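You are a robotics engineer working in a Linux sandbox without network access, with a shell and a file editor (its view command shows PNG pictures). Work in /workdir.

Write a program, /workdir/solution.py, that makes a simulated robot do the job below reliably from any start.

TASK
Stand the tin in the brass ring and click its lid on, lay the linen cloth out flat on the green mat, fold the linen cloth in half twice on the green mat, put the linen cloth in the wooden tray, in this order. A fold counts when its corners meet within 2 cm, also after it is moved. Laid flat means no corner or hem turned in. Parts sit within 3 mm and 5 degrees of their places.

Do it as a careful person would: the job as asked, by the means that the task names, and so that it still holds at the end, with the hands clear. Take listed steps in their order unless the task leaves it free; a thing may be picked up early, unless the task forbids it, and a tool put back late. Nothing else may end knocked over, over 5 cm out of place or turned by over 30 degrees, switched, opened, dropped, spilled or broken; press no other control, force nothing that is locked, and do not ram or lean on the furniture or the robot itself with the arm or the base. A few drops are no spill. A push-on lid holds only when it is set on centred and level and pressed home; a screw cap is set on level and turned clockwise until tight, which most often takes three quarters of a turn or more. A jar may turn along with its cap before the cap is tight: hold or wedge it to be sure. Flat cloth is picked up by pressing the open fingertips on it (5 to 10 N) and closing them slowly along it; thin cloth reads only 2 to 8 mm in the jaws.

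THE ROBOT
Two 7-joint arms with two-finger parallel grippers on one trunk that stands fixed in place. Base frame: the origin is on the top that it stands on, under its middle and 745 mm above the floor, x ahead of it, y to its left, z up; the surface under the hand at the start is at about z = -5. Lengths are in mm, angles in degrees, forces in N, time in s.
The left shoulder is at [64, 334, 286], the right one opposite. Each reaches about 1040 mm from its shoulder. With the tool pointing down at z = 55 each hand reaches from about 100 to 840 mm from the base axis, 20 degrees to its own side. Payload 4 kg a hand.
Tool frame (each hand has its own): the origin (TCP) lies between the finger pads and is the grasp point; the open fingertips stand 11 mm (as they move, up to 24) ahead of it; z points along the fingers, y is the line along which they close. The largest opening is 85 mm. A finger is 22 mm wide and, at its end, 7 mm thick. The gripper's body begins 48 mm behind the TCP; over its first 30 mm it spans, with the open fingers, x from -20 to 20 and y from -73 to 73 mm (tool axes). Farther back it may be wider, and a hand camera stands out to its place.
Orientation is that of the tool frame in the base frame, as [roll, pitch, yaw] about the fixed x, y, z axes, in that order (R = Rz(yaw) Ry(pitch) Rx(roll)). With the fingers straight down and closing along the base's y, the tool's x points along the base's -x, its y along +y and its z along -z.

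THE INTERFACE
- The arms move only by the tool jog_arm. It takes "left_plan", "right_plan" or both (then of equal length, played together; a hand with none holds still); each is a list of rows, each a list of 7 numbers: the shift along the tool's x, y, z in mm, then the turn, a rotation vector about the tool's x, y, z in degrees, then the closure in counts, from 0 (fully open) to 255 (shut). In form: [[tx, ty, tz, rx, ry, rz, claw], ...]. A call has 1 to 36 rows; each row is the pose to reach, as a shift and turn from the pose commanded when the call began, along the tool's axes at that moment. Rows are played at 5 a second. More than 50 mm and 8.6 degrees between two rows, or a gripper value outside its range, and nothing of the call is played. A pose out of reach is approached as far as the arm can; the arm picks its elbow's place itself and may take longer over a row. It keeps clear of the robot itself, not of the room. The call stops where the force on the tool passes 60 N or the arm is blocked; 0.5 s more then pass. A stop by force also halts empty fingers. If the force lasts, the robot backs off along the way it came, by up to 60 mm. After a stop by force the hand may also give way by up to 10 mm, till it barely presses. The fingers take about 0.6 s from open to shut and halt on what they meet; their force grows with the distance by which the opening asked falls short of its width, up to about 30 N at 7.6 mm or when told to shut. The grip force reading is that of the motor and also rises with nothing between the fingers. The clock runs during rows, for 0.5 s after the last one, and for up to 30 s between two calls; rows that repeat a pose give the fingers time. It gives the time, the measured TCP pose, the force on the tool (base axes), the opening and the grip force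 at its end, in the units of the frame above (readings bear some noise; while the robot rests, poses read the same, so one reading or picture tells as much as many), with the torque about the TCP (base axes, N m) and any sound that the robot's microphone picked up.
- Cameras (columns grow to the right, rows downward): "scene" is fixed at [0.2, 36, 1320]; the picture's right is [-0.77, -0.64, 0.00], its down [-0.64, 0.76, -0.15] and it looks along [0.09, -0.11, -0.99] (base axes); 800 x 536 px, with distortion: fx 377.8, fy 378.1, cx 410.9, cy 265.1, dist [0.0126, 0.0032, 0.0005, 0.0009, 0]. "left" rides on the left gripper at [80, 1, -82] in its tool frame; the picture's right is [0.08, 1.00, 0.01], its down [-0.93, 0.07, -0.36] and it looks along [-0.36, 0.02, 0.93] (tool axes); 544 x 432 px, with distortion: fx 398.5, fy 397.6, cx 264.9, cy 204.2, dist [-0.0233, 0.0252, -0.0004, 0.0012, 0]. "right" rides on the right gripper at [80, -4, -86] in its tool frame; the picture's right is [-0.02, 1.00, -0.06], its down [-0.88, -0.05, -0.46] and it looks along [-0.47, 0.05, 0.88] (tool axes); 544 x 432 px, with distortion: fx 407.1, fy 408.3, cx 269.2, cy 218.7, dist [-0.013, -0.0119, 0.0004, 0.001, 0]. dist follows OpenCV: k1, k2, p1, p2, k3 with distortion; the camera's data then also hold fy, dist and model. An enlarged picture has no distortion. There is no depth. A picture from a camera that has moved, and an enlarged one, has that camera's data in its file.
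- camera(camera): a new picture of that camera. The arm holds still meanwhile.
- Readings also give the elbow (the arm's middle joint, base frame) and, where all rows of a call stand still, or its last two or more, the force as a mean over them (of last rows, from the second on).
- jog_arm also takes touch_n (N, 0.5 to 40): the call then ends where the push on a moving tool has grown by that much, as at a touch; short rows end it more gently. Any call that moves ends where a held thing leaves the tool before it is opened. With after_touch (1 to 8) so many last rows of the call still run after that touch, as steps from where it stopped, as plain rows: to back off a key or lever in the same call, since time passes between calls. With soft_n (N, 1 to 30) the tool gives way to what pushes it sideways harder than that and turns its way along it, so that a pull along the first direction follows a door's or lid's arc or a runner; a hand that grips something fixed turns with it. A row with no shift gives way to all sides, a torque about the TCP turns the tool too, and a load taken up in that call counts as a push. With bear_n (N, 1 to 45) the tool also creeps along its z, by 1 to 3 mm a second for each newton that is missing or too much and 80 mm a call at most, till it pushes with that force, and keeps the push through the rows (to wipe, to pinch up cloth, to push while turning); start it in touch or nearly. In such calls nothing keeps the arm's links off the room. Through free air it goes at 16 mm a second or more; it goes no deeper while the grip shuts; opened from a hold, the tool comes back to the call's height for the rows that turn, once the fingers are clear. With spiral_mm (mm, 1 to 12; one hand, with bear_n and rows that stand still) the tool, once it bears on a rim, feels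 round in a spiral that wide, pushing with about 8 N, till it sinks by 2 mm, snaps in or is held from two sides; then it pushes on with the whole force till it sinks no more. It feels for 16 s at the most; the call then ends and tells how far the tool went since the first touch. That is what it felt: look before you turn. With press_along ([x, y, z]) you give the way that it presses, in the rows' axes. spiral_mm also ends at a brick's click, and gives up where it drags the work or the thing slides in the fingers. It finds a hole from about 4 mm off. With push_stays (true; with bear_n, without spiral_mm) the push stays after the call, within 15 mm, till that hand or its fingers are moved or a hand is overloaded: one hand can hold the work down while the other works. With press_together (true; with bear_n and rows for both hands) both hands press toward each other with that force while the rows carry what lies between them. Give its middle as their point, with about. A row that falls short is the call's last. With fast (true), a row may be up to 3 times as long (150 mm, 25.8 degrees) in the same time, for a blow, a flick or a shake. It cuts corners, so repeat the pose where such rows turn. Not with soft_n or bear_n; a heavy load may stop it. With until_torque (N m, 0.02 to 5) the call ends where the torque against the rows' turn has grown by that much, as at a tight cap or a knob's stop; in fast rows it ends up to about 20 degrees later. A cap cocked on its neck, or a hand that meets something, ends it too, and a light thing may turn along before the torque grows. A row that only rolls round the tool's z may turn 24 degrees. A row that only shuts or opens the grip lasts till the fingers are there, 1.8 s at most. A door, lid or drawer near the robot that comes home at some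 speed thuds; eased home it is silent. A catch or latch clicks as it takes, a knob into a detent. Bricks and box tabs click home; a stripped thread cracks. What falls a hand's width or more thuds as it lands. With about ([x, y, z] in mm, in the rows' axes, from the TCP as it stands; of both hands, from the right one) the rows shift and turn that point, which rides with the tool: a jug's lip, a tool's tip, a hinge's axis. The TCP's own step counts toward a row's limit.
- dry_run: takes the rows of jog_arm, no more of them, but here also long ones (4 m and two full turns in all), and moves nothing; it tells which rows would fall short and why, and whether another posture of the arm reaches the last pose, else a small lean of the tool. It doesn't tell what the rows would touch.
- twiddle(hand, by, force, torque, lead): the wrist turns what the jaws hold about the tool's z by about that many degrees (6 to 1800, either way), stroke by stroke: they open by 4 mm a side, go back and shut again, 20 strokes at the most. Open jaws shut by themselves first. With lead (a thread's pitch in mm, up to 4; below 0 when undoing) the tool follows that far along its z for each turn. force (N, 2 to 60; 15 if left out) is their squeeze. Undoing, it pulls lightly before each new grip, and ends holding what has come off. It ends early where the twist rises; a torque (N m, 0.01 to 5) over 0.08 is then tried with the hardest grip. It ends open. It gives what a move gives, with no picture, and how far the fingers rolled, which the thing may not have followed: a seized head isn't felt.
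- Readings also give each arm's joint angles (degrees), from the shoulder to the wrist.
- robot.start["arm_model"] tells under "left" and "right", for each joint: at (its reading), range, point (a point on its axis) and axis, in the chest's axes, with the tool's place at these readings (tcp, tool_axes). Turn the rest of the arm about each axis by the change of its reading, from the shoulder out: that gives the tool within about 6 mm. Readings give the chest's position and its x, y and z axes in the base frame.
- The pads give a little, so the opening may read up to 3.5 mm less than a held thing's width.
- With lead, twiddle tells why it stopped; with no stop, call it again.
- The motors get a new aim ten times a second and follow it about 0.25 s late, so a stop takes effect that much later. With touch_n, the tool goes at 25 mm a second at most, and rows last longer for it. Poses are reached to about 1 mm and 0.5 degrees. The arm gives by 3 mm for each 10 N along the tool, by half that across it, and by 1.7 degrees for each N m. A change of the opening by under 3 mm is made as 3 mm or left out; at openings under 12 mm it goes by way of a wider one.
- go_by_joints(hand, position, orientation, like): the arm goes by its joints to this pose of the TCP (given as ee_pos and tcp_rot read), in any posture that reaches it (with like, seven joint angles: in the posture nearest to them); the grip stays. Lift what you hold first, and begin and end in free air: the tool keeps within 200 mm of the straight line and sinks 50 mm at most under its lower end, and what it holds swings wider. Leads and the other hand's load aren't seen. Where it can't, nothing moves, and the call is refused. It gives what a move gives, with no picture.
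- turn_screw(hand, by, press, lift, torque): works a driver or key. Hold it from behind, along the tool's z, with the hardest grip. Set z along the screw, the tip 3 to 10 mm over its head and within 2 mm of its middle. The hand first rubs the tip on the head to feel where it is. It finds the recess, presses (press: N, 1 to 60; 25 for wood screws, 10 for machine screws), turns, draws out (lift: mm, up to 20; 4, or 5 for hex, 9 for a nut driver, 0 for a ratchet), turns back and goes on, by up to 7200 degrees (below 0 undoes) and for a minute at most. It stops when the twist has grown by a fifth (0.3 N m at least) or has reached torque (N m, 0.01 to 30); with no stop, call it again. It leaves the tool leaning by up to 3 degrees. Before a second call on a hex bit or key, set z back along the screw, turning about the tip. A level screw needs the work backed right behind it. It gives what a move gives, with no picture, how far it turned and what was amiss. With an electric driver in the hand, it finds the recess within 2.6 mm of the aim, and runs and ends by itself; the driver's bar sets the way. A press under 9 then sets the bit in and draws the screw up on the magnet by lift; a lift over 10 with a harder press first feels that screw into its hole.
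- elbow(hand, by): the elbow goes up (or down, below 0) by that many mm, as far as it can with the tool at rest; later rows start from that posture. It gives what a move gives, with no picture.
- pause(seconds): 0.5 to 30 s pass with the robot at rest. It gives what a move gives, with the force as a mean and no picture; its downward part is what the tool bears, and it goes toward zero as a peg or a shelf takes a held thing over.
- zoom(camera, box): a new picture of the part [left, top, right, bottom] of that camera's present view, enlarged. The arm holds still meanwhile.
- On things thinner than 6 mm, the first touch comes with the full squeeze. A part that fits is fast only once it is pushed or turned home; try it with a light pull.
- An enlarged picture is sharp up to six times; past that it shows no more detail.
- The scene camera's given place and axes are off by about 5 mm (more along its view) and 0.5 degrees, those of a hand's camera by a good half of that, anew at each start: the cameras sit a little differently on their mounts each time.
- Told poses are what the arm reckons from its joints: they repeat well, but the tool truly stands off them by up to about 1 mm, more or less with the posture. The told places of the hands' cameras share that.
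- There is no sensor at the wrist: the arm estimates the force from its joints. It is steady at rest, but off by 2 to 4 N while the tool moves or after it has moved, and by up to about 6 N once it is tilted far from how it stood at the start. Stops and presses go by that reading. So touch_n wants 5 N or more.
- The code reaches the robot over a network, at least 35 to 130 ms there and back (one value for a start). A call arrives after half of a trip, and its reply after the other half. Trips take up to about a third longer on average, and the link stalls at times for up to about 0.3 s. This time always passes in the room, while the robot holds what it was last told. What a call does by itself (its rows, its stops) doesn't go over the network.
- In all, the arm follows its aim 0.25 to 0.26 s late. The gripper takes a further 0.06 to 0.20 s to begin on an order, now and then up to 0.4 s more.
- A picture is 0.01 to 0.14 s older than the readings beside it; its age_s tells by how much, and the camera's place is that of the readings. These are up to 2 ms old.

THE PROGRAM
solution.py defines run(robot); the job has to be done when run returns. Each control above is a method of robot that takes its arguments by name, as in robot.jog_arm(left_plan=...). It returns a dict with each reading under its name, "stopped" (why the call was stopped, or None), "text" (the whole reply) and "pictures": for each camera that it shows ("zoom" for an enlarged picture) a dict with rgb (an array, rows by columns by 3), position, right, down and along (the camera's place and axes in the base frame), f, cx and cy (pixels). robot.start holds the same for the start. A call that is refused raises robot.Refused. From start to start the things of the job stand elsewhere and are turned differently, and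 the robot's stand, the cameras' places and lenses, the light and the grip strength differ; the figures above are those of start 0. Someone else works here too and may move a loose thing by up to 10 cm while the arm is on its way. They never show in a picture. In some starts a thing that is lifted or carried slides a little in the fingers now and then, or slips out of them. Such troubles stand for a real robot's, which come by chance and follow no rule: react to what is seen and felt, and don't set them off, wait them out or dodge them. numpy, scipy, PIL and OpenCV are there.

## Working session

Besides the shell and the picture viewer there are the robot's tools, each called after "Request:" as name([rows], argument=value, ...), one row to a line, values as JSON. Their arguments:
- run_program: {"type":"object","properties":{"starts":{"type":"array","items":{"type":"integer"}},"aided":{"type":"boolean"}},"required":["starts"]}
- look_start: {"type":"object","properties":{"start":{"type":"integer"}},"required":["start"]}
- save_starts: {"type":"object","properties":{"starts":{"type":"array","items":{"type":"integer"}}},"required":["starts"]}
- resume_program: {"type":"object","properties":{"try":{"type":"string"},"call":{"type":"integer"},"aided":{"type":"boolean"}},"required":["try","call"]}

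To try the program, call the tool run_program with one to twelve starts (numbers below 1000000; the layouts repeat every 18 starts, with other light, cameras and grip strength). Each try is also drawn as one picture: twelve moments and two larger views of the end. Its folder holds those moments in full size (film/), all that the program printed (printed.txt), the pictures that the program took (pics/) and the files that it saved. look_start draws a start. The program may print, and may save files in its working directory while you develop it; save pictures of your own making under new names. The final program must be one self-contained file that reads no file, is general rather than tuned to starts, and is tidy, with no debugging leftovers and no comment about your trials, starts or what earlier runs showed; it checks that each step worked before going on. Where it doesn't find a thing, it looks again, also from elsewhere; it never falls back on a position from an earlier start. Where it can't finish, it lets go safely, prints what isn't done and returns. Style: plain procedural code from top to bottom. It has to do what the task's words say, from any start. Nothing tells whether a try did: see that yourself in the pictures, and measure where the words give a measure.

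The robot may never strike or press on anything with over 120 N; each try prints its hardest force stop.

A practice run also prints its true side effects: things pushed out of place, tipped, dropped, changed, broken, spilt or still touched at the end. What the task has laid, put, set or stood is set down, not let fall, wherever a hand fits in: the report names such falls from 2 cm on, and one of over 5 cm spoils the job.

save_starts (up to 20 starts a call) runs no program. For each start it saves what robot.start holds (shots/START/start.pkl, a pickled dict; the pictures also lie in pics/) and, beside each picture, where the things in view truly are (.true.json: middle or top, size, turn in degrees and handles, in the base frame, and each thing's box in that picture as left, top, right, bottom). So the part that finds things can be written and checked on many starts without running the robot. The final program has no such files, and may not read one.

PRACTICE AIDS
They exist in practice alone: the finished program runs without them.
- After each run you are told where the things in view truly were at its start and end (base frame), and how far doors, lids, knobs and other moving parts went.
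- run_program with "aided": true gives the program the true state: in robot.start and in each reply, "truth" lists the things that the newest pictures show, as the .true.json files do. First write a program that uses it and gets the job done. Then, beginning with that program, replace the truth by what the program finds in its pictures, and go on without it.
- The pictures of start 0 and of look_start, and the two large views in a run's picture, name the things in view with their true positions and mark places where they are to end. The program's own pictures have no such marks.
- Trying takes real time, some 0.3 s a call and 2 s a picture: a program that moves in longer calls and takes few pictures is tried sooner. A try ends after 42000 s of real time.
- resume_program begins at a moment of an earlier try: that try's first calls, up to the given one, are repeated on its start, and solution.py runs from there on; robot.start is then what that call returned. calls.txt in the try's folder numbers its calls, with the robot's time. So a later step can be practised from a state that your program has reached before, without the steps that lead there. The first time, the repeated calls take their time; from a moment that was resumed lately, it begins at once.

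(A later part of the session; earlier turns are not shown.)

```bash
cd /workdir && cat src/f_fold.py src/y_run.py src/z_dev.py src/d_clothsee.py; cat dev/guard.py
```

```text
def across(corners):
    """The two pairs of opposite sides' middles; the pair that lies more along the mat comes first."""
    middles = (corners + np.roll(corners, -1, 0)) / 2
    return sorted((middles[[0, 2]], middles[[1, 3]]), key=lambda ends: -abs(unit(ends[0] - ends[1]) @ S['u']))


def fold_once(corners):
    """Lift the cloth by the middles of two opposite hems and draw it in over the table's edge, which smooths it."""
    right, left = sorted(across(corners)[0], key=lambda xy: xy @ S['u'])
    middle, axis, span, square = (left + right) / 2, heading(left - right), length(left - right) - 26, heading(S['u'])
    pinch({hand: min(pinch_poses(hand, middle + SIDE[hand] * way(axis) * span / 2, axis), key=lambda q: abs(q[3] - axis))
           for hand in HANDS})
    half, span = S['side'] / 2, span - 2
    for turn in range(0, 31, 3):
        rest = spot(S['work'], -half * np.abs(way(turn)).sum() - 14)
        if abs(square + turn - 90 - middle_yaw('right', rest)) < 160:
            break
    outside, inside = spot(S['work'], 75), spot(S['work'], -110)
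    carry([pair(middle, axis, span, 30), pair(middle + S['v'] * 30, square, span, half)], 25)
    check_held()
    carry([pair(outside, square, span, half), pair(outside, square, span, 25)], 25)
    carry([pair(inside + (rest - inside) * t, square + turn * t, span, 12 - 6 * t) for t in np.linspace(0, 1, 5)], 20)
    let_go(square + turn)
    log('FOLD1 turn', turn)
    return four_sides(look_at_cloth())[0]


def fold_again(corners):
    """Lift the folded cloth by the middles of its long sides and draw it in over the table's edge.

    The right hand raises the crease first, so that both layers arch where the left hand then gathers them.
    """
    crease, hems = sorted(across(corners)[1], key=lambda xy: xy @ S['v'])
    axis, square, half = heading(hems - crease), heading(S['u']), S['side'] / 2
    crease, hems = crease + way(axis) * 7, hems - way(axis) * 16
    middle, span = (crease + hems) / 2, length(hems - crease)
    lean = 14
    left = tip_pose(hems, 0, axis, PINCH, -way(axis) * lean)
    pinch({'right': min(pinch_poses('right', crease, axis), key=lambda q: abs(q[3] - axis))})
    move('right', changed('right', rise=4), hold_pose('right', crease, 25, axis), step=8)
    jump('left', changed(left, left[:2] + way(axis) * 60, height=135))
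    move('left', changed(left, left[:2] + way(axis) * 10, rise=45), changed(left, rise=25), changed(left, rise=8), step=20)
    log_peek('left')
    touch_down('left', left)
    play({'left': gathering('left')})
    log_hand('both layers'); log_peek('left')
    outside = spot(S['work'] + 40, 85)
    carry([pair(middle, axis, span, 30, lean=lean), pair(middle, axis, span, half - 5, lean=lean)], 16)
    check_held()
    carry([pair(middle + (outside - middle) * t, axis + (square - axis) * t, span, half - 5, lean=lean)
           for t in np.linspace(0, 1, 9)] + [pair(outside, square, span, 25, lean=lean)], 20)
    carry([pair(spot(S['work'] + 40, out), square, span, height, lean=lean) for out, height in ((-100, 14), (-half - 25, 8))], 20)
    let_go(square)
    log('FOLD2')
    return four_sides(look_at_cloth())[0]


def wake_up(robot):
    S.update({'robot': robot, 'reply': robot.start, 'z0': 0., 'mount error': np.zeros(6), 'heard': '',
              'claw': {hand: claw(robot.start[hand + '_width']) for hand in HANDS},
              'pressed': {hand: 0 for hand in HANDS},
              'dice': np.random.default_rng(0), 'fetches': 0, 'crumpled': []})
    q = pose('right')
    S['mount'] = reframed(robot.start['pictures']['right'], -tool_axes(q).T @ q[:3], tool_axes(q).T)


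def run(robot):
    robot = Counted(robot)  # dev
    wake_up(robot)
    survey_mat()
    calibrate_camera()
    survey_tray('ring')
    survey_edges()
    stand_tin_in_ring()
    click_lid_on()
    survey_tray('lid on the tin')
    S['work'] = max((corners_of(*S['tray']) @ S['u']).max() + 195, FOOT['right'] @ S['u'] - 50)
    log('WORK', S['work'])
    fold_again(fold_once(lay_flat()))
import sys, pickle, time, os
_log = open('log.txt', 'a') if not os.environ.get('OFFLINE') else sys.stdout
_t0 = time.time()
def log(*a):
    if not os.environ.get('QUIET'): print(*[np.round(x, 1).tolist() if isinstance(x, np.ndarray) else round(float(x), 2) if isinstance(x, (float, np.floating)) else x for x in a], file=_log, flush=True)
def log_reply():
    r = S['reply']
    extra = {k: v for k, v in r.items() if not k.startswith(('left_', 'right_', 'chest')) and k not in ('text', 'clock', 'truth', 'pictures') and v and 'joints allow' not in k and not k.startswith('stopped in')}
    if extra and not (len(extra) == 1 and 'as much as was asked' in str(extra)): log('   !', r['clock'], str(extra)[:260])
def log_hand(tag, *hands):
    r = S['reply']
    for h in hands or HANDS:
        log(tag, h[0], 't', r['clock'], 'rt %.0f' % (time.time() - _t0), 'call', S['robot'].calls, pose(h), 'F', r[h + '_ft_force'], 'w', r[h + '_width'], r[h + '_grip_force'], 'J', np.round(r[h + '_joint angles']).astype(int).tolist())
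def log_shot(shot, reply):
    S['n'] = S.get('n', 0) + 1
    S['truth'] = reply.get('truth', [])
    state = {k: v for k, v in S.items() if k not in ('robot', 'mount', 'reply')}
    state['mount'] = {k: v for k, v in S['mount'].items() if k != 'rgb'}; state['reply'] = {k: v for k, v in S['reply'].items() if k != 'pictures'}
    pickle.dump(dict(pic=shot, tag=S.get('tag', ''), S=state, call=S['robot'].calls, last=dict(truth=S['truth'])), open('snap%02d.pkl' % S['n'], 'wb'))
    log('  snap', S['n'], S.get('tag', ''), 'call', S['robot'].calls, 't', S['reply']['clock'])
def log_tag(t): S['tag'] = t
def truth(name, key='centre'):
    for t in S.get('truth', []):
        if t['name'] == name and key in t: return t
def log_truth(*names):
    for n in names:
        t = truth(n)
        if t: log('    TRUE', n, {k: v for k, v in t.items() if k not in ('name', 'box', 'corners')})
class Counted:
    def __init__(self, robot): self.robot = robot; self.calls = 0; self.start = robot.start; self.Refused = robot.Refused
    def __getattr__(self, name):
        def call(**kw):
            self.calls += 1
            return getattr(self.robot, name)(**kw)
        return call
def resume(robot, path):
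    S.update(pickle.load(open(path, 'rb'))['S']); S['robot'] = Counted(robot); S['n'] = 0
    r = S['reply'] = robot.start if 'left_width' in robot.start else S['robot'].pause(seconds=.5)
    S['claw'] = {h: (255 if r[h + '_width'] < 10 else claw(r[h + '_width'] - 12) if r[h + '_grip_force'] > 10 else claw(round(r[h + '_width']))) for h in HANDS}
    S['pressed'] = {h: 0 for h in HANDS}
def uv(p): return [round(float(np.dot(p[:2], S['u']) - S['work'])), round(float(np.dot(p[:2], S['v']) - S['front']))] + [round(z - S['z0']) for z in p[2:]]
def log_cloth(cloth):
    t = truth('linen cloth')
    if t: log('CLOTH', t['lies_open'], 'top', round(t['top_z'] - S['z0']), [uv(p) for p in t['own_corners']])
    if cloth is not None:
        c, wavy, blunt = four_sides(cloth)
        log('   seen', side_lengths(c).round(), 'wavy %.1f blunt %.1f' % (wavy, blunt), 'hidden', cloth['hidden'].sum(), [uv(p) for p in c])
def log_peek(cam):
    S['truth'] = S['robot'].camera(camera=cam).get('truth', []); log_cloth(None)
def fake_state(robot, st):
    import json
    T = sum([json.load(open(f'/workdir/shots/{st}/pics/000_{c}.true.json'))['things'] for c in ('scene', 'left', 'right')], [])
    class R: start = pickle.load(open(f'/workdir/shots/{st}/start.pkl', 'rb'))
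    wake_up(R); S['robot'] = Counted(robot); r = S['reply'] = S['robot'].pause(seconds=.5)
    S['claw'] = {h: claw(round(r[h + '_width'])) for h in HANDS}
    m = [t for t in T if t['name'] == 'green mat'][0]; t = T[0]; b = [t for t in T if t['name'] == 'wooden tray' and 'top' in t][0]
    u, v = way(m['yaw']), way(m['yaw'] - 90); c = np.array(m['top'][:2])
    S.update({'u': u, 'v': v, 'front': c @ v + 340, 'back': c @ v - 340, 'end': c @ u - 480, 'far end': c @ u + 480, 'z0': m['top'][2], 'tray': (np.array(t['centre'][:2]), t['yaw'], np.array(t['size'][:2])), 'bay': (np.array(b['top'][:2]), b['yaw'], np.array(b['size']))})
    S['work'] = max((corners_of(*S['tray']) @ S['u']).max() + 195, FOOT['right'] @ S['u'] - 50)
def log_zoom(c, rad=230, z=0):
    if 'scene' not in S: S['scene'] = {k: v for k, v in S['robot'].camera(camera='scene')['pictures']['scene'].items() if k != 'rgb'}
    px = project(S['scene'], circle(c, rad, z)); lo = np.maximum(px.min(0), 0); hi = np.minimum(px.max(0), [800, 536])
    S['truth'] = S['robot'].zoom(camera='scene', box=[int(lo[0]), int(lo[1]), int(hi[0]), int(hi[1])]).get('truth', []); log_cloth(None)
# ---------------------------------------------------------------- seeing the cloth

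def circle(middle, radius, z):
    return lifted(np.asarray(middle) + radius * way(np.arange(0, 360, 20)), z)


def open_mat(view):
    """The cells of a plan view in which nothing but the mat or the cloth can show."""
    z0, picture = S['z0'], view['picture']
    free = covered(view, [spot(along, out) for along in (S['end'], S['far end']) for out in (0, S['back'] - S['front'])])
    tray = corners_of(*S['tray'])
    hiding = [[lifted(tray, z0), lifted(tray, z0 + TRAY_RIM + 2)],
              [circle([0, 0], 58, z0), circle([-60, 0], 58, z0), circle([10, 0], 62, z0 + 90), circle([-30, 0], 40, 350)]]
    hiding += [[circle(foot, 76, z0), circle(foot, 62, 330)] for foot in FOOT.values()]
    for body in hiding:
        free &= ~covered(view, shadow(picture, np.vstack(body), z0))
    return grown(free & view['seen'], -4)


def find_stripes(picture, middle):
    """Points on the cloth's blue stripes, wherever it lies, or None."""
    view = plan_view(picture, middle, 400, S['z0'] + 12)
    blue = blur(view['colour'][..., 2] - view['colour'][..., 0], 1)
    light = view['colour'][..., 2]
    thin = cv2.morphologyEx(blue, cv2.MORPH_TOPHAT, cv2.getStructuringElement(cv2.MORPH_ELLIPSE, (13, 13)))
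    dark = cv2.morphologyEx(view['colour'][..., 0], cv2.MORPH_BLACKHAT, np.ones((13, 13)))
    stripes = grown(view['seen'], -8) & (thin > .04) & (dark > .04) & (light > np.median(light[view['seen']]) + .05)
    stripes &= cv2.morphologyEx(light, cv2.MORPH_BLACKHAT, np.ones((13, 13))) < 2 * thin
    density = blur(stripes, 35)
    if density.max() < .02:
        return None
    labels = ndimage.label(grown(stripes & (blur(stripes, 5) > .12), 22))[0]
    return view['grid'][stripes & (labels == np.argmax(np.bincount(labels[stripes])[1:]) + 1)]


def find_cloth(picture, middle):
    """The cloth's shape where it lies on the open mat, or None."""
    view = plan_view(picture, middle, 400, S['z0'] + 2)
    free = open_mat(view)
    green = blur(view['colour'] @ GREEN, .6)
    top = np.percentile(green[free], 90)
    values, cut = np.clip(green[free], top - .45, top), top - .12
    for _ in range(8):
        if not (values < cut).any():
            return None
        cut = (np.median(values[values < cut]) + np.median(values[values >= cut])) / 2
    pale = grown(grown(free & (green < cut), -2), 2)
    core = largest(grown(pale, -7))
    if core.sum() < 3000:
        return None
    mask = ndimage.binary_fill_holes(largest(pale & grown(core, 30)))
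    edge = outline(view, mask)
    blue = blur(view['colour'][..., 2] - view['colour'][..., 0], 1.2)
    slope = (cv2.Sobel(blue, cv2.CV_32F, 1, 0) + 1j * cv2.Sobel(blue, cv2.CV_32F, 0, 1)) * grown(mask, -4)
    cloth = dict(view, mask=mask, edge=edge, hidden=~grown(free, -3)[cells(view, edge)],
                 middle=view['grid'][mask].mean(0), stripes=-slope ** 2)
    stripes = (blur(cloth['stripes'].real, 10) + 1j * blur(cloth['stripes'].imag, 10))[cells(view, edge)]
    along = (np.roll(edge, -10, 0) - np.roll(edge, 10, 0)) @ [1, 1j]
    cloth['with the weave'] = np.exp(-(wrap(np.degrees(np.angle(along) - np.angle(stripes) / 2), 90) / 12) ** 2 / 2)
    cloth['tips'] = find_tips(cloth)
    return cloth


def fit_line(points):
    """A line through points: its middle, its direction and the points' mean distance from it."""
    middle = points.mean(0)
    _, spread, axes = np.linalg.svd(points - middle, full_matrices=False)
    return middle, axes[0] * np.sign(axes[0] @ (points[-1] - points[0]) + 1e-9), spread[1] / np.sqrt(len(points))


def crossing(first, second):
    return first[0] + first[1] * cross(second[0] - first[0], second[1]) / (cross(first[1], second[1]) + 1e-9)


def find_tips(cloth):
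    """The points of the outline, each with a measure of how much it looks like one of the cloth's own corners."""
    edge, count = cloth['edge'], len(cloth['edge'])

    def bend(near, far):
        before, after = np.roll(edge, near, 0) - np.roll(edge, far, 0), np.roll(edge, -far, 0) - np.roll(edge, -near, 0)
        return np.degrees(np.arctan2(cross(before, after), (before * after).sum(1)))

    tips = []
    for i in np.flatnonzero((bend(0, 9) == ndimage.maximum_filter1d(bend(0, 9), 25, mode='wrap')) & (bend(3, 16) > 35)):
        if cloth['hidden'][(i + np.arange(-8, 9)) % count].any():
            continue
        sides = [fit_line(edge[(i + sign * np.arange(4, 34)) % count]) for sign in (1, -1)]
        angle = max((heading(sides[1][1]) - heading(sides[0][1]) + 60) % 360 - 60, 0)
        inner = edge[i] + way(heading(sides[0][1]) + angle / 2) * 12
        stripes = cloth['stripes'][covered(cloth, circle(inner, 30, 0)[:, :2])]
        order = abs(stripes.sum()) / (np.abs(stripes).sum() + 1e-9)
        skew = max(abs(wrap(heading(side[1]) - np.degrees(np.angle(stripes.sum())) / 2, 90)) for side in sides)
        blunt = length(crossing(*sides) - edge[i])
        faults = [(angle - 90) / 18, skew / 14, max(side[2] for side in sides) / 1.3, max(blunt - 2, 0) / 2.5, (1 - order) / .35]
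        tips.append(dict(index=i, at=edge[i], corner=float(np.exp(-np.square(faults).sum() / 2))))
    return tips


def four_sides(cloth):
    """The quadrangle that fits the outline: its corners, and how far the outline strays from its sides and corners."""
    edge = cloth['edge']
    angle = cv2.minAreaRect(np.float32(edge))[2]
    ends = [np.argmax(edge @ way(angle + 45 + 90 * k)) for k in range(4)]
    runs = [edge[(a + np.arange(max((b - a) % len(edge), 20))) % len(edge)][6:-6] for a, b in zip(ends, np.roll(ends, -1))]
    lines = [fit_line(run) for run in runs]
    corners = np.array([crossing(lines[k - 1], lines[k]) for k in range(4)])
    wavy = max(np.abs(cross(run - line[0], line[1])).max() for run, line in zip(runs, lines))
    blunt = max((corners[k] - edge[ends[k]]) @ way(angle + 45 + 90 * k) for k in range(4))
    return corners, wavy, blunt


def side_lengths(corners):
    return np.linalg.norm(np.roll(corners, -1, 0) - corners, axis=1)


def look_at_cloth():
    """The cloth on the mat as seen from above the place of work, or None. If a part is out of view, look again."""
    park('left')
    log_tag('cloth')
    aim, best = spot(S['work'], -190), None
    for _ in range(2):
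        cloth = find_cloth(look_at(aim, 570), spot(S['work'], -175))
        if cloth is None:
            break
        if best is None or cloth['hidden'].sum() < best['hidden'].sum():
            best = cloth
        unseen = ~grown(cloth['seen'], -9)[cells(cloth, cloth['edge'])]
        if not unseen.any():
            break
        aim = aim + unit(cloth['edge'][unseen].mean(0) - aim) * 50
    log_cloth(best)
    return best


_run = run
def run(robot):
    import traceback
    try: _run(robot)
    except Exception: log('CRASH', traceback.format_exc()[-900:])
    log_hand('END')
```

```bash
cd /workdir && cat src/b_vision.py
```

```text
# ---------------------------------------------------------------- pictures

def reframed(picture, origin, axes):
    """The picture with its camera's place and axes carried out of the frame given."""
    turned = {key: axes @ picture[key] for key in ('right', 'down', 'along')}
    return dict(picture, position=origin + axes @ picture['position'], **turned)


def with_mount_error(shot, error):
    """A hand camera's picture, with the camera shifted and turned on its bracket."""
    axes = tool_axes(shot['pose'])
    turn = Rotation.from_rotvec(axes @ error[3:], degrees=True).as_matrix()
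    return reframed(shot, shot['position'] + axes @ error[:3] - turn @ shot['position'], turn)


def snap():
    """A new picture from the right hand's camera."""
    reply = S['robot'].camera(camera='right')
    shot = with_mount_error(dict(reply['pictures']['right'], pose=pose('right')), S['mount error'])
    log_shot(shot, reply)
    return shot


def view_pose(xy, height, yaw):
    """A pose of the right hand whose camera looks at xy from about straight above, or None."""
    mount = S['mount']
    ray = unit(mount['along'] - .12 * mount['down'])
    q = np.array([0, 0, 0, yaw, 0, 0, 0.])
    aim = tool_axes(q) @ ray
    upright = -unit(aim[:2]) * np.degrees(np.arccos(-aim[2]))
    for slant in (0, 4, -4, 8, -8, 12, -12, 16, -16, 20, -20, 25, -25, 30):
        q[4:6] = upright + unit(xy - FOOT['right']) * slant
        aim = tool_axes(q) @ ray
        q[:3] = lifted(xy, S['z0']) + aim * height / aim[2] - tool_axes(q) @ mount['position']
        if in_reach('right', q):
            return q
    return None


def look_at(xy, height, turn=0):
    """Take the right hand's camera over xy, its picture's top toward the mat's front, and take a picture."""
    for extra in (0, -20, 20, -45, 45, -90):
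        q = view_pose(xy, height, heading(-S['v']) % 360 + turn + extra)
        if q is not None:
            if length((pose('right') - q)[:6]) > 3 or S['claw']['right']:
                jump('right', q)
            return snap()
    raise GiveUp('the camera cannot be taken to where it has to look')


def project(picture, points):
    d = np.asarray(points, float) - picture['position']
    depth = np.maximum(d @ picture['along'], 1)
    x, y = d @ picture['right'] / depth, d @ picture['down'] / depth
    if picture.get('dist') is not None:
        k1, k2, p1, p2, k3 = picture['dist']
        r = np.minimum(x * x + y * y, 3)
        grown = 1 + k1 * r + k2 * r * r + k3 * r ** 3
        x, y = x * grown + 2 * p1 * x * y + p2 * (r + 2 * x * x), y * grown + p1 * (r + 2 * y * y) + 2 * p2 * x * y
    return np.stack([picture['cx'] + picture['f'] * x, picture['cy'] + picture.get('fy', picture['f']) * y], -1)


def sample(picture, xy, z):
    """The logarithm of the colours at a 2D array of points on a level plane, and which of them are in view."""
    pixels = np.float32(project(picture, lifted(xy, z)))
    seen = ((pixels > 1) & (pixels < np.array(picture['rgb'].shape[1::-1]) - 2)).all(-1)
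    rgb = cv2.remap(np.float32(picture['rgb']), pixels, None, cv2.INTER_LINEAR, borderMode=cv2.BORDER_REPLICATE)
    return np.log(rgb + 8), seen


def shadow(picture, points, z):
    """Where points appear on the level plane z."""
    eye, points = np.asarray(picture['position']), np.asarray(points, float)
    return (eye + (points - eye) * ((eye[2] - z) / np.maximum(eye[2] - points[..., 2], 20))[..., None])[..., :2]


def covered(view, points):
    """The cells of a plan view inside the convex hull of these points."""
    cells = np.clip((np.asarray(points) - view['grid'][0, 0]) / view['step'], -9000, 9000)
    mask = np.zeros(view['seen'].shape, np.uint8)
    return cv2.fillConvexPoly(mask, cv2.convexHull(np.int32(np.round(cells))), 1) > 0


def cells(view, points):
    ij = np.int32(np.round((np.asarray(points) - view['grid'][0, 0]) / view['step']))
    ij = np.clip(ij, 0, len(view['grid']) - 1)
    return ij[..., 1], ij[..., 0]


def plan_view(picture, middle, half, z, step=1):
    """The picture redrawn as seen from straight above, with its own hand's fingers counted as not seen."""
    ticks = np.arange(-half, half + 1, step, dtype=float)
    grid = np.stack(np.meshgrid(ticks, ticks), -1) + middle
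    colour, seen = sample(picture, grid, z)
    view = dict(picture=picture, grid=grid, step=step, z=z, colour=blur(colour, .8), seen=seen)
    if 'pose' in picture:
        q = picture['pose']
        for side in (-1, 1):
            finger = np.array([[x, side * y, d] for x in (-15, 15) for y in (39, 66) for d in (-50, 14)])
            view['seen'] &= ~covered(view, shadow(picture, q[:3] + finger @ tool_axes(q).T, z))
    return view


def blur(image, sigma):
    return cv2.GaussianBlur(np.float32(image), (0, 0), sigma)


def grown(mask, by):
    """The mask widened by so many cells, or narrowed if that is below zero."""
    if by < 0:
        return ~grown(~mask, -by)
    return cv2.distanceTransform(np.uint8(~mask), cv2.DIST_L2, 5) <= by


def largest(mask):
    count, labels, stats, _ = cv2.connectedComponentsWithStats(np.uint8(mask))
    return labels == 1 + np.argmax(stats[1:, cv2.CC_STAT_AREA]) if count > 1 else mask


def outline(view, mask):
    """The outline of a mask, anticlockwise, with a point at every step."""
    points = max(cv2.findContours(np.uint8(mask), cv2.RETR_EXTERNAL, cv2.CHAIN_APPROX_NONE)[0], key=len)[:, 0]
    if cv2.contourArea(points, True) < 0:
        points = points[::-1]
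    points = ndimage.gaussian_filter1d(np.float64(points), 1.2, axis=0, mode='wrap')
    points = np.vstack([points, points[:1]])
    run = np.r_[0, np.cumsum(np.linalg.norm(np.diff(points, axis=0), axis=1))]
    even = np.stack([np.interp(np.arange(run[-1]), run, points[:, k]) for k in (0, 1)], -1)
    return view['grid'][0, 0] + even * view['step']


def fit_rectangle(points, angles, slack):
    """The rectangle whose sides run through most outline points: (middle, angle, size, share of points on it)."""
    middle, best = (points.min(0) + points.max(0)) / 2, None
    for angle in angles:
        sides, share = [], 0
        for normal in way(angle + np.array([0, 180, 90, 270])):
            reach = (points - middle) @ normal
            votes = ndimage.gaussian_filter1d(np.float64(np.bincount(np.int32(reach[reach > 10] + .5))), slack,
                                              mode='constant')
            sides.append(np.argmax(votes))
            share += votes.max() * 2.5 * slack / len(points)
        if best is None or share > best[3]:
            shift = way(angle) * (sides[0] - sides[1]) / 2 + way(angle + 90) * (sides[2] - sides[3]) / 2
            best = middle + shift, angle, np.array([sides[0] + sides[1], sides[2] + sides[3]], float), share
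    return best


def corners_of(middle, angle, size):
    halves = np.array([[1, 1], [-1, 1], [-1, -1], [1, -1]]) * size / 2
    return middle + halves @ way(np.array([angle, angle + 90]))


# ---------------------------------------------------------------- the mat, the tray and the round things

GREEN = np.float32([-.65, 1, -.35])

TRAY_FLOOR, TRAY_RIM, TRAY_WALL = 6, 24, 6.5

# For each round thing: the usual height of its top over the mat and the mix of colours in which it stands out.
ROUND = {'ring': (18, [-1, 2, 0]), 'tin': (36, [0, 1, 0]), 'lid': (18, [1, -1.7, .7]), 'lid on the tin': (40, [1, -1.7, .7])}


def find_round(name, picture):
    """Where a round thing appears at its usual height: (xy, radius), or None."""
    height, mix = ROUND[name]
    z = S['z0'] + height
    middle = shadow(picture, picture['position'] + picture['along'] * 100, z)
    view = plan_view(picture, middle, int(min(.9 * (picture['position'][2] - z), 380)), z, 1.5)
    image = view['colour'] @ np.float32(mix)

    def around(radius):
        return np.array([np.roll(image, -np.int32(np.round(d[::-1] * radius / 1.5)), (0, 1))
                         for d in way(np.arange(0, 360, 22.5))])

    best = 0
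    inside = grown(view['seen'], -20)
    for radius in (27, 29.5, 32, 34.5) if name == 'ring' else (24.5, 27, 29.5):
        if name == 'ring':
            steps = around(radius) - np.maximum(around(radius - 6), around(radius + 6))
        else:
            steps = (np.minimum(around(radius - 5), around(radius - 9) + .2)
                     - np.maximum(around(radius + 5), around(radius + 13)))
        score = np.sort(steps, 0)[2:7].mean(0) * inside
        if score.max() > best:
            best, xy, found = score.max(), view['grid'][np.unravel_index(score.argmax(), score.shape)], radius
    log('    round', name, round(float(best), 2))
    return fit_circle(name, picture, xy, found) if best > .18 else None


def fit_circle(name, picture, xy, radius):
    """Fit the ring's bright top, the tin's rim or the circle that is printed on the lid."""
    rays = way(np.arange(0, 360, 5.))
    share, sigma, order = {'ring': (1, 25, 2), 'tin': (1, 7, 1)}.get(name, (.85, 7, 2))
    radius *= share
    for span in (4, .8):
        radii = radius + np.arange(-18, 18, .1)
        colour, _ = sample(picture, xy + rays[:, None] * radii[:, None], S['z0'] + ROUND[name][0])
        profile = colour @ ROUND['ring'][1] if name == 'ring' else colour[..., 1]
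        answer = -ndimage.gaussian_filter1d(profile - profile.mean(), sigma, axis=1, order=order, truncate=5)
        answer = np.sqrt(np.maximum(answer, 0))
        ticks = np.linspace(-span, span, 17)
        trials = np.stack(np.meshgrid(ticks, ticks, ticks), -1).reshape(-1, 3)
        columns = np.int32(180.5 + 10 * (trials[:, :2] @ rays.T + trials[:, 2:]))
        best = trials[answer[np.arange(len(rays)), columns].sum(1).argmax()]
        xy, radius = xy + best[:2], radius + best[2]
    return xy, radius / share


def find_mat(picture):
    """The direction of the green mat's long sides and the points of the mat that are in view, or None."""
    view = plan_view(picture, np.array([150., -50.]), 900, S['z0'], 3)
    green = view['colour'][..., 1] - view['colour'][..., 0]
    near = view['seen'] & (np.linalg.norm(view['grid'] - [150, -50], axis=-1) < 200)
    mat, rest = np.percentile(green[near], 60), np.percentile(green[view['seen']], 45)
    mask = grown(grown(view['seen'] & (green > .4 * rest + .6 * mat), -4), 4)
    mask &= largest(grown(mask, 12))
    if mat - rest < .08 or mask.sum() * view['step'] ** 2 < 150000:
        return None
    angle = fit_rectangle(outline(view, grown(grown(mask, 20), -20)), np.arange(0, 90, .5), 4)[1]
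    points = view['grid'][mask]
    return max(angle, angle + 90, key=lambda a: np.std(points @ way(a))), points


def find_mat_edge(picture, point, outward):
    """The exact line of one of the mat's edges near a guess: a point on it and its outward direction."""
    along, out = np.arange(-260, 261, 4.)[:, None, None], np.arange(-45, 46.)
    best = -1
    for angle in heading(outward) + np.arange(-2, 2.1, .25):
        colour, seen = sample(picture, point + along * way(angle + 90) + out[:, None] * way(angle), S['z0'])
        drop = -ndimage.gaussian_filter1d(colour[..., 1] - colour[..., 0], 1.5, axis=1, order=1)
        drop = (np.clip(drop, -.1, .1) * seen).sum(0)
        if drop.max() > best:
            best, line = drop.max(), (point + out[drop.argmax()] * way(angle), way(angle))
    return line


def find_tray(picture, ring):
    """The rectangle of the tray's rim: the patch of wood in which the ring stands."""
    view = plan_view(picture, ring, 340, S['z0'] + TRAY_RIM)
    tint = view['colour'] @ np.float32([[1, 0], [-1, 1], [0, -1]])
    away = np.linalg.norm(view['grid'] - ring, axis=-1)
    wood = np.median(tint[(away > 40) & (away < 60)], axis=0)
    mask = view['seen'] & (np.linalg.norm((tint - wood) * [1, .6], axis=-1) < .16)
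    mask |= view['seen'] & (tint[..., 0] > wood[0])
    mask = largest(grown(grown(ndimage.binary_fill_holes(grown(mask, 2) | (away < 38)), -52), 50))
    if mask.sum() < 30000:
        return None
    middle, angle, size, share = fit_rectangle(outline(view, mask), np.arange(0, 90, .5), 1.5)
    if size[0] < size[1]:
        angle, size = angle + 90, size[::-1]
    if way(angle) @ (middle - ring) < 0:
        angle += 180
    log('    tray', middle.round(), angle, size, round(share, 2), round(size[0] / 2 - way(angle) @ (middle - ring)))
    ring_to_end = size[0] / 2 - way(angle) @ (middle - ring)
    return (middle, angle, size) if 30 < ring_to_end < 56 and 1.2 < size[0] / size[1] < 1.42 else None
```

```bash
cd /workdir && cat src/c_tin.py; ls dev runs | head -150
```

```text
# ---------------------------------------------------------------- getting to know the table

def survey_mat():
    """Find the mat with the scene camera and feel for its height."""
    park('left')
    found = find_mat(S['robot'].camera(camera='scene')['pictures']['scene'])
    if found is None:
        jump('right', np.array([520., -330, 300, 180, 0, 0, 0]))
        found = find_mat(S['robot'].camera(camera='scene')['pictures']['scene'])
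    if found is None:
        raise GiveUp('the green mat was not found')
    angle, points = found
    S['v'] = way(wrap(angle + 90, 180))
    S['u'] = way(heading(S['v']) + 90)
    S['back'], S['front'] = np.percentile(points @ S['v'], [.3, 99.7])
    S['end'], S['far end'] = np.percentile(points @ S['u'], [.3, 99.7])
    bare = spot(S['end'] + 300, -200)
    q = tip_pose(bare, 0, middle_yaw('right', bare), 0)
    jump('right', changed(q, height=150))
    move('right', changed(q, rise=40), changed(q, rise=22), step=25)
    if not touch_down('right', q, beyond=25):
        raise GiveUp('the mat was not felt')
    S['z0'] = pose('right')[2] - tip_ahead(0)
    log('mat', heading(S['u']), S['front'], S['end'], S['z0'])


def search(name, guesses):
    """Look for a round thing at the places given, and then all over the table's reachable part."""
    elsewhere = [spot(S['end'] + along, out) for along in (-50, 250, -250) for out in (-130, -380)]
    for xy in list(guesses) + elsewhere:
        found = find_round(name, look_at(xy, 420))
        if found is not None:
            return found[0]
    raise GiveUp('the %s was not found' % name)


def locate(name, guess):
    """The middle and the radius of a round thing, measured from close above it."""
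    for _ in range(4):
        found = find_round(name, look_at(guess, 230))
        if found is not None and length(found[0] - guess) < 15:
            log('  at', name, *found); log_truth('wax tin', 'tin lid')
            return found
        guess = search(name, [guess]) if found is None else found[0]
    raise GiveUp('the %s could not be made out' % name)


def calibrate_camera():
    """Find how the right hand's camera sits on its bracket from views of the ring and the lid from several sides."""
    for _ in range(3):
        ring = search('ring', [])
        sights = []
        for height, turn, aside in ((520, 0, 80), (230, 0, 60), (230, -90, 0), (230, -180, 60), (420, -180, 80)):
            shot = look_at(ring + S['u'] * aside, height, turn)
            sights += [(shot, k, found[0]) for k, name in enumerate(('ring', 'lid'))
                       if (found := find_round(name, shot)) is not None]
        z = S['z0'] + ROUND['ring'][0]
        start = [np.median([xy for _, k, xy in sights if k == n] or [ring], axis=0) for n in (0, 1)]
        sights = [(shot, k, xy) for shot, k, xy in sights if length(xy - start[k]) < 25]

        def misfit(x):
            places = x[6:].reshape(2, 3)
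            off = [(project(with_mount_error(shot, x[:6]), places[k]) - project(shot, lifted(xy, z)))
                   * (shot['position'][2] - z) / shot['f'] / .5 for shot, k, xy in sights]
            return np.concatenate([*off, x[:3] / 3, x[3:6] / .3, (places[:, 2] - z) / 2])

        fit = least_squares(misfit, np.r_[np.zeros(6), lifted(start, z).ravel()], loss='soft_l1')
        fit = least_squares(misfit, fit.x, loss='cauchy', f_scale=2)
        log('calibration', len(sights), fit.x[:6].round(2).tolist(), fit.x[6:], fit.fun[:-8] / 2)
        if len(sights) >= 5 and np.percentile(np.abs(fit.fun), 90) < 4:
            S['mount error'] = fit.x[:6]
            break
    S['ring'] = ring


def survey_tray(mark):
    """Measure the tray and its large bay, going by the round thing that marks the ring's place."""
    for height, turn in ((420, 0), (460, -30), (380, -90), (420, 30), (500, 0)):
        shot = look_at(S['ring'] + S['u'] * 105, height, turn)
        ring = find_round(mark, shot)
        tray = None if ring is None else find_tray(shot, ring[0])
        if tray is not None:
            middle, angle, size = tray
            small_bay = 2 * (size[0] / 2 - way(angle) @ (middle - ring[0])) - TRAY_WALL
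            S['ring'], S['tray'] = ring[0], tray
            S['bay'] = middle + way(angle) * small_bay / 2, angle, size - [small_bay, 0] - 2 * TRAY_WALL
            log('bay', *S['bay'], truth('wooden tray', 'top'))
            return
        S['ring'] = search(mark, [S['ring']])
    raise GiveUp('the tray was not found')


def survey_edges():
    """Measure the mat's front edge and its end with the hand camera, and choose where to work on the cloth."""
    tray_end = (corners_of(*S['tray']) @ S['u']).max()
    edge, end = spot(tray_end + 200, 0), spot(S['end'], -450)
    edge, S['v'] = find_mat_edge(look_at(edge - S['v'] * 120, 480), edge, S['v'])
    S['u'] = way(heading(S['v']) + 90)
    end = find_mat_edge(look_at(end + S['v'] * 90, 480), end, -S['u'])[0]
    S['front'], S['end'] = edge @ S['v'], end @ S['u']
    log('mat', heading(S['u']), S['front'], S['end'], S['z0'])


# ---------------------------------------------------------------- the tin and its lid

def tray_walls():
    """Points along the tray's walls and its divider."""
    points = []
    for box in (corners_of(*S['tray']), corners_of(*S['bay'])):
        points += [np.linspace(a, b, 60) for a, b in zip(box, np.roll(box, 1, 0))]
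    return np.concatenate(points)


def plan_transfer(xy, radius, obstacles):
    """Poses to take a round thing and to hold it level over the ring, with room for the fingers at both."""
    gap = 2 * radius + 16
    options = []
    for tilt in range(-24, 25, 2):
        for end_yaw in S['tray'][1] + 180 * np.arange(-2, 3):
            ends = [tip_pose(S['ring'], height, end_yaw, 2 * radius, way(end_yaw) * tilt) for height in (15, 130)]
            if not all(in_reach('right', q) and posture('right', q)[3] > 28 for q in ends):
                continue
            for turn in range(-90, 91, 10):
                yaw = end_yaw + turn
                if not all(in_reach('right', tip_pose(xy, height, yaw, gap, way(yaw) * tilt)) for height in (0, 130)):
                    continue
                off = np.abs((obstacles - xy) @ way(np.array([yaw, yaw + 90])).T) - [11, gap / 2 + 12]
                room = off.max(1).min()
                options.append((abs(tilt) + abs(turn) / 10 + 3 * max(6 - room, 0) + abs(end_yaw - 180) / 60,
                                yaw, end_yaw, tilt))
    if not options:
        raise GiveUp('the ring is out of reach')
    return (gap, *min(options)[1:])


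def press(force, **options):
    q = pose('right')
    play({'right': [q] * 8}, bear_n=force, press_along=(tool_axes(q).T @ [0, 0, -1]).tolist(), **options)


def pick_round(name, xy, radius, plan, grip_height, floor):
    """Grip a round thing so high above its foot; where `floor` is None, feel for what it stands on."""
    gap, yaw, _, tilt = plan
    down = tip_pose(xy, floor or 0, yaw, gap, way(yaw) * tilt)
    jump('right', changed(down, rise=115, opening=85))
    move('right', changed(down, rise=55, opening=85))
    still = find_round(name, snap())
    if still is None or length(still[0] - xy) > 7:
        log('moved', still)
        return False
    if move('right', changed(down, rise=42), changed(down, rise=13), step=5, touch_n=12):
        return False
    if floor is None:
        touch_down('right', down)
        floor = pose('right')[2] - down[2]
    grip = tip_pose(xy, floor + grip_height, yaw, 2 * radius, way(yaw) * tilt)
    play({'right': [changed(grip, opening=w) for w in (gap, gap, 2 * radius + 6, 2 * radius, 2 * radius - 12)]})
    log_hand('gripped %.1f' % floor, 'right')
    return abs(opening('right') - 2 * radius) < 7


def seat_round(radius, plan, grip_height, seat):
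    """Carry the held thing to the ring and set it down there. True if it went down to its seat."""
    _, _, yaw, tilt = plan
    home = changed(tip_pose(S['ring'], seat + grip_height, yaw, 2 * radius, way(yaw) * tilt), opening=2 * radius - 12)
    over = changed(home, rise=max(TRAY_RIM + 8 - seat, 16))
    up = changed('right', rise=over[2] - pose('right')[2])
    if move('right', up, up, over, over, changed(home, rise=16), step=20):
        return False
    touch_down('right', home)
    log_hand('touched %.1f' % (pose('right')[2] - home[2]), 'right')
    if pose('right')[2] - home[2] > 4 and abs(opening('right') - 2 * radius) < 7:
        press(8, spiral_mm=7)
        log_hand('seated %.1f' % (pose('right')[2] - home[2]), 'right')
        S['ring'] = S['ring'] + (pose('right') - home)[:2]
    return pose('right')[2] - home[2] < 4 and abs(opening('right') - 2 * radius) < 7


def take_to_ring(name, xy, radius, obstacles, grip_height, seat):
    """Take a round thing to its seat in the ring. One that is there already is lifted and seated anew."""
    plan = plan_transfer(xy, radius, obstacles)
    log('take', name, *plan)
    floor = seat if length(xy - S['ring']) < 20 else None
    seated = pick_round(name, xy, radius, plan, grip_height, floor) and seat_round(radius, plan, grip_height, seat)
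    if S['claw']['right'] > claw(plan[0]) + 1:
        play({'right': [changed('right', opening=w) for w in (2 * radius + 4, plan[0], plan[0])]})
    return seated


def stand_tin_in_ring():
    xy, radius = locate('tin', search('tin', [S['tray'][0]]))
    for attempt in range(8):
        if length(xy - S['ring']) > 60:
            if attempt:
                survey_tray('ring')
            S['ring'] = locate('ring', S['ring'])[0]
        lid = search('lid', [S['tray'][0]])
        obstacles = np.vstack([tray_walls(), lid + way(np.arange(0, 360, 10)) * (radius + 2)])
        seated = take_to_ring('tin', xy, radius, obstacles, 15, TRAY_FLOOR)
        xy = locate('tin', S['ring'] if seated else xy)[0]
        if seated and length(xy - S['ring']) < 7:
            return
    raise GiveUp('the tin would not go into the ring')


def locate_lid(guess):
    """The lid as (name, middle, radius); the name tells whether it lies on the tin."""
    xy = search('lid', [guess])
    name = 'lid on the tin' if length(xy - S['ring']) < 20 else 'lid'
    return (name, *locate(name, xy))


def press_lid_home(xy, radius, seat):
    """Press on the lid's middle with the shut fingertips, harder and harder. True once it clicks."""
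    _, _, yaw, tilt = plan_transfer(xy, radius, tray_walls())
    top = tip_pose(xy, seat + 11, yaw, 0, way(yaw) * tilt)
    jump('right', changed(top, rise=80))
    move('right', changed(top, rise=18))
    touch_down('right', top)
    for force in (15, 30, 45):
        press(force)
        log_hand('pressed %.1f' % (pose('right')[2] - top[2]), 'right')
        if 'snap' in S['heard']:
            return True
    return False


def click_lid_on():
    S['heard'] = ''
    name, xy, radius = locate_lid(S['tray'][0])
    seat = TRAY_FLOOR + .79 * radius
    for attempt in range(8):
        if attempt and length(xy - S['ring']) > 60 and length(locate('tin', S['ring'])[0] - S['ring']) > 7:
            survey_tray('tin')
        seated = take_to_ring(name, xy, radius, tray_walls(), 1.5, seat)
        name, xy, _ = locate_lid(S['ring'])
        if seated and name == 'lid on the tin' and press_lid_home(xy, radius, seat):
            return
    raise GiveUp('the lid would not click on')


dev:
aid.py
base.py
cl.py
cl2.py
cl_view.py
e1.py
e10.py
e11.py
e12.py
e13.py
e14.py
e15.py
e16.py
e2.py
e3.py
e4.py
e5.py
e6.py
e7.py
e8.py
e9.py
geo.py
geo2.py
guard.py
lib.py
mont.py
multi.py
raw.py
show.py
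snaps.py
sum.sh
t1.py
t10.py
t2.py
t3.py
t4.py
t5.py
t6.py
t7.py
t8.py
t9.py
vis.py
x1.py
x2.py
x3.py

runs:
002_start0
003_start0
004_start0
004_start10
004_start12
004_start4
005_start1
005_start10
005_start12
005_start13
005_start14
005_start16
005_start2
005_start3
005_start5
005_start6
005_start7
005_start8
006_start0
006_start1
006_start10
006_start11
006_start12
006_start14
006_start16
006_start3
006_start4
006_start5
006_start7
006_start9
007_start14
008_start14
009_start14
010_start14
011_start14
012_start14
013_start14
014_start14
015_start14
016_start14
017_start14
018_start14
019_start14
020_start18
020_start19
020_start20
020_start21
020_start22
020_start24
020_start26
020_start27
020_start28
020_start31
020_start34
020_start35
021_start0
021_start17
021_start6
022_start0
023_start0
023_start10
023_start16
023_start17
023_start2
023_start3
023_start4
023_start5
023_start7
023_start9
024_start14
025_start14
026_start36
026_start37
026_start38
026_start39
026_start40
026_start41
026_start42
026_start43
026_start44
026_start45
026_start46
026_start48
```

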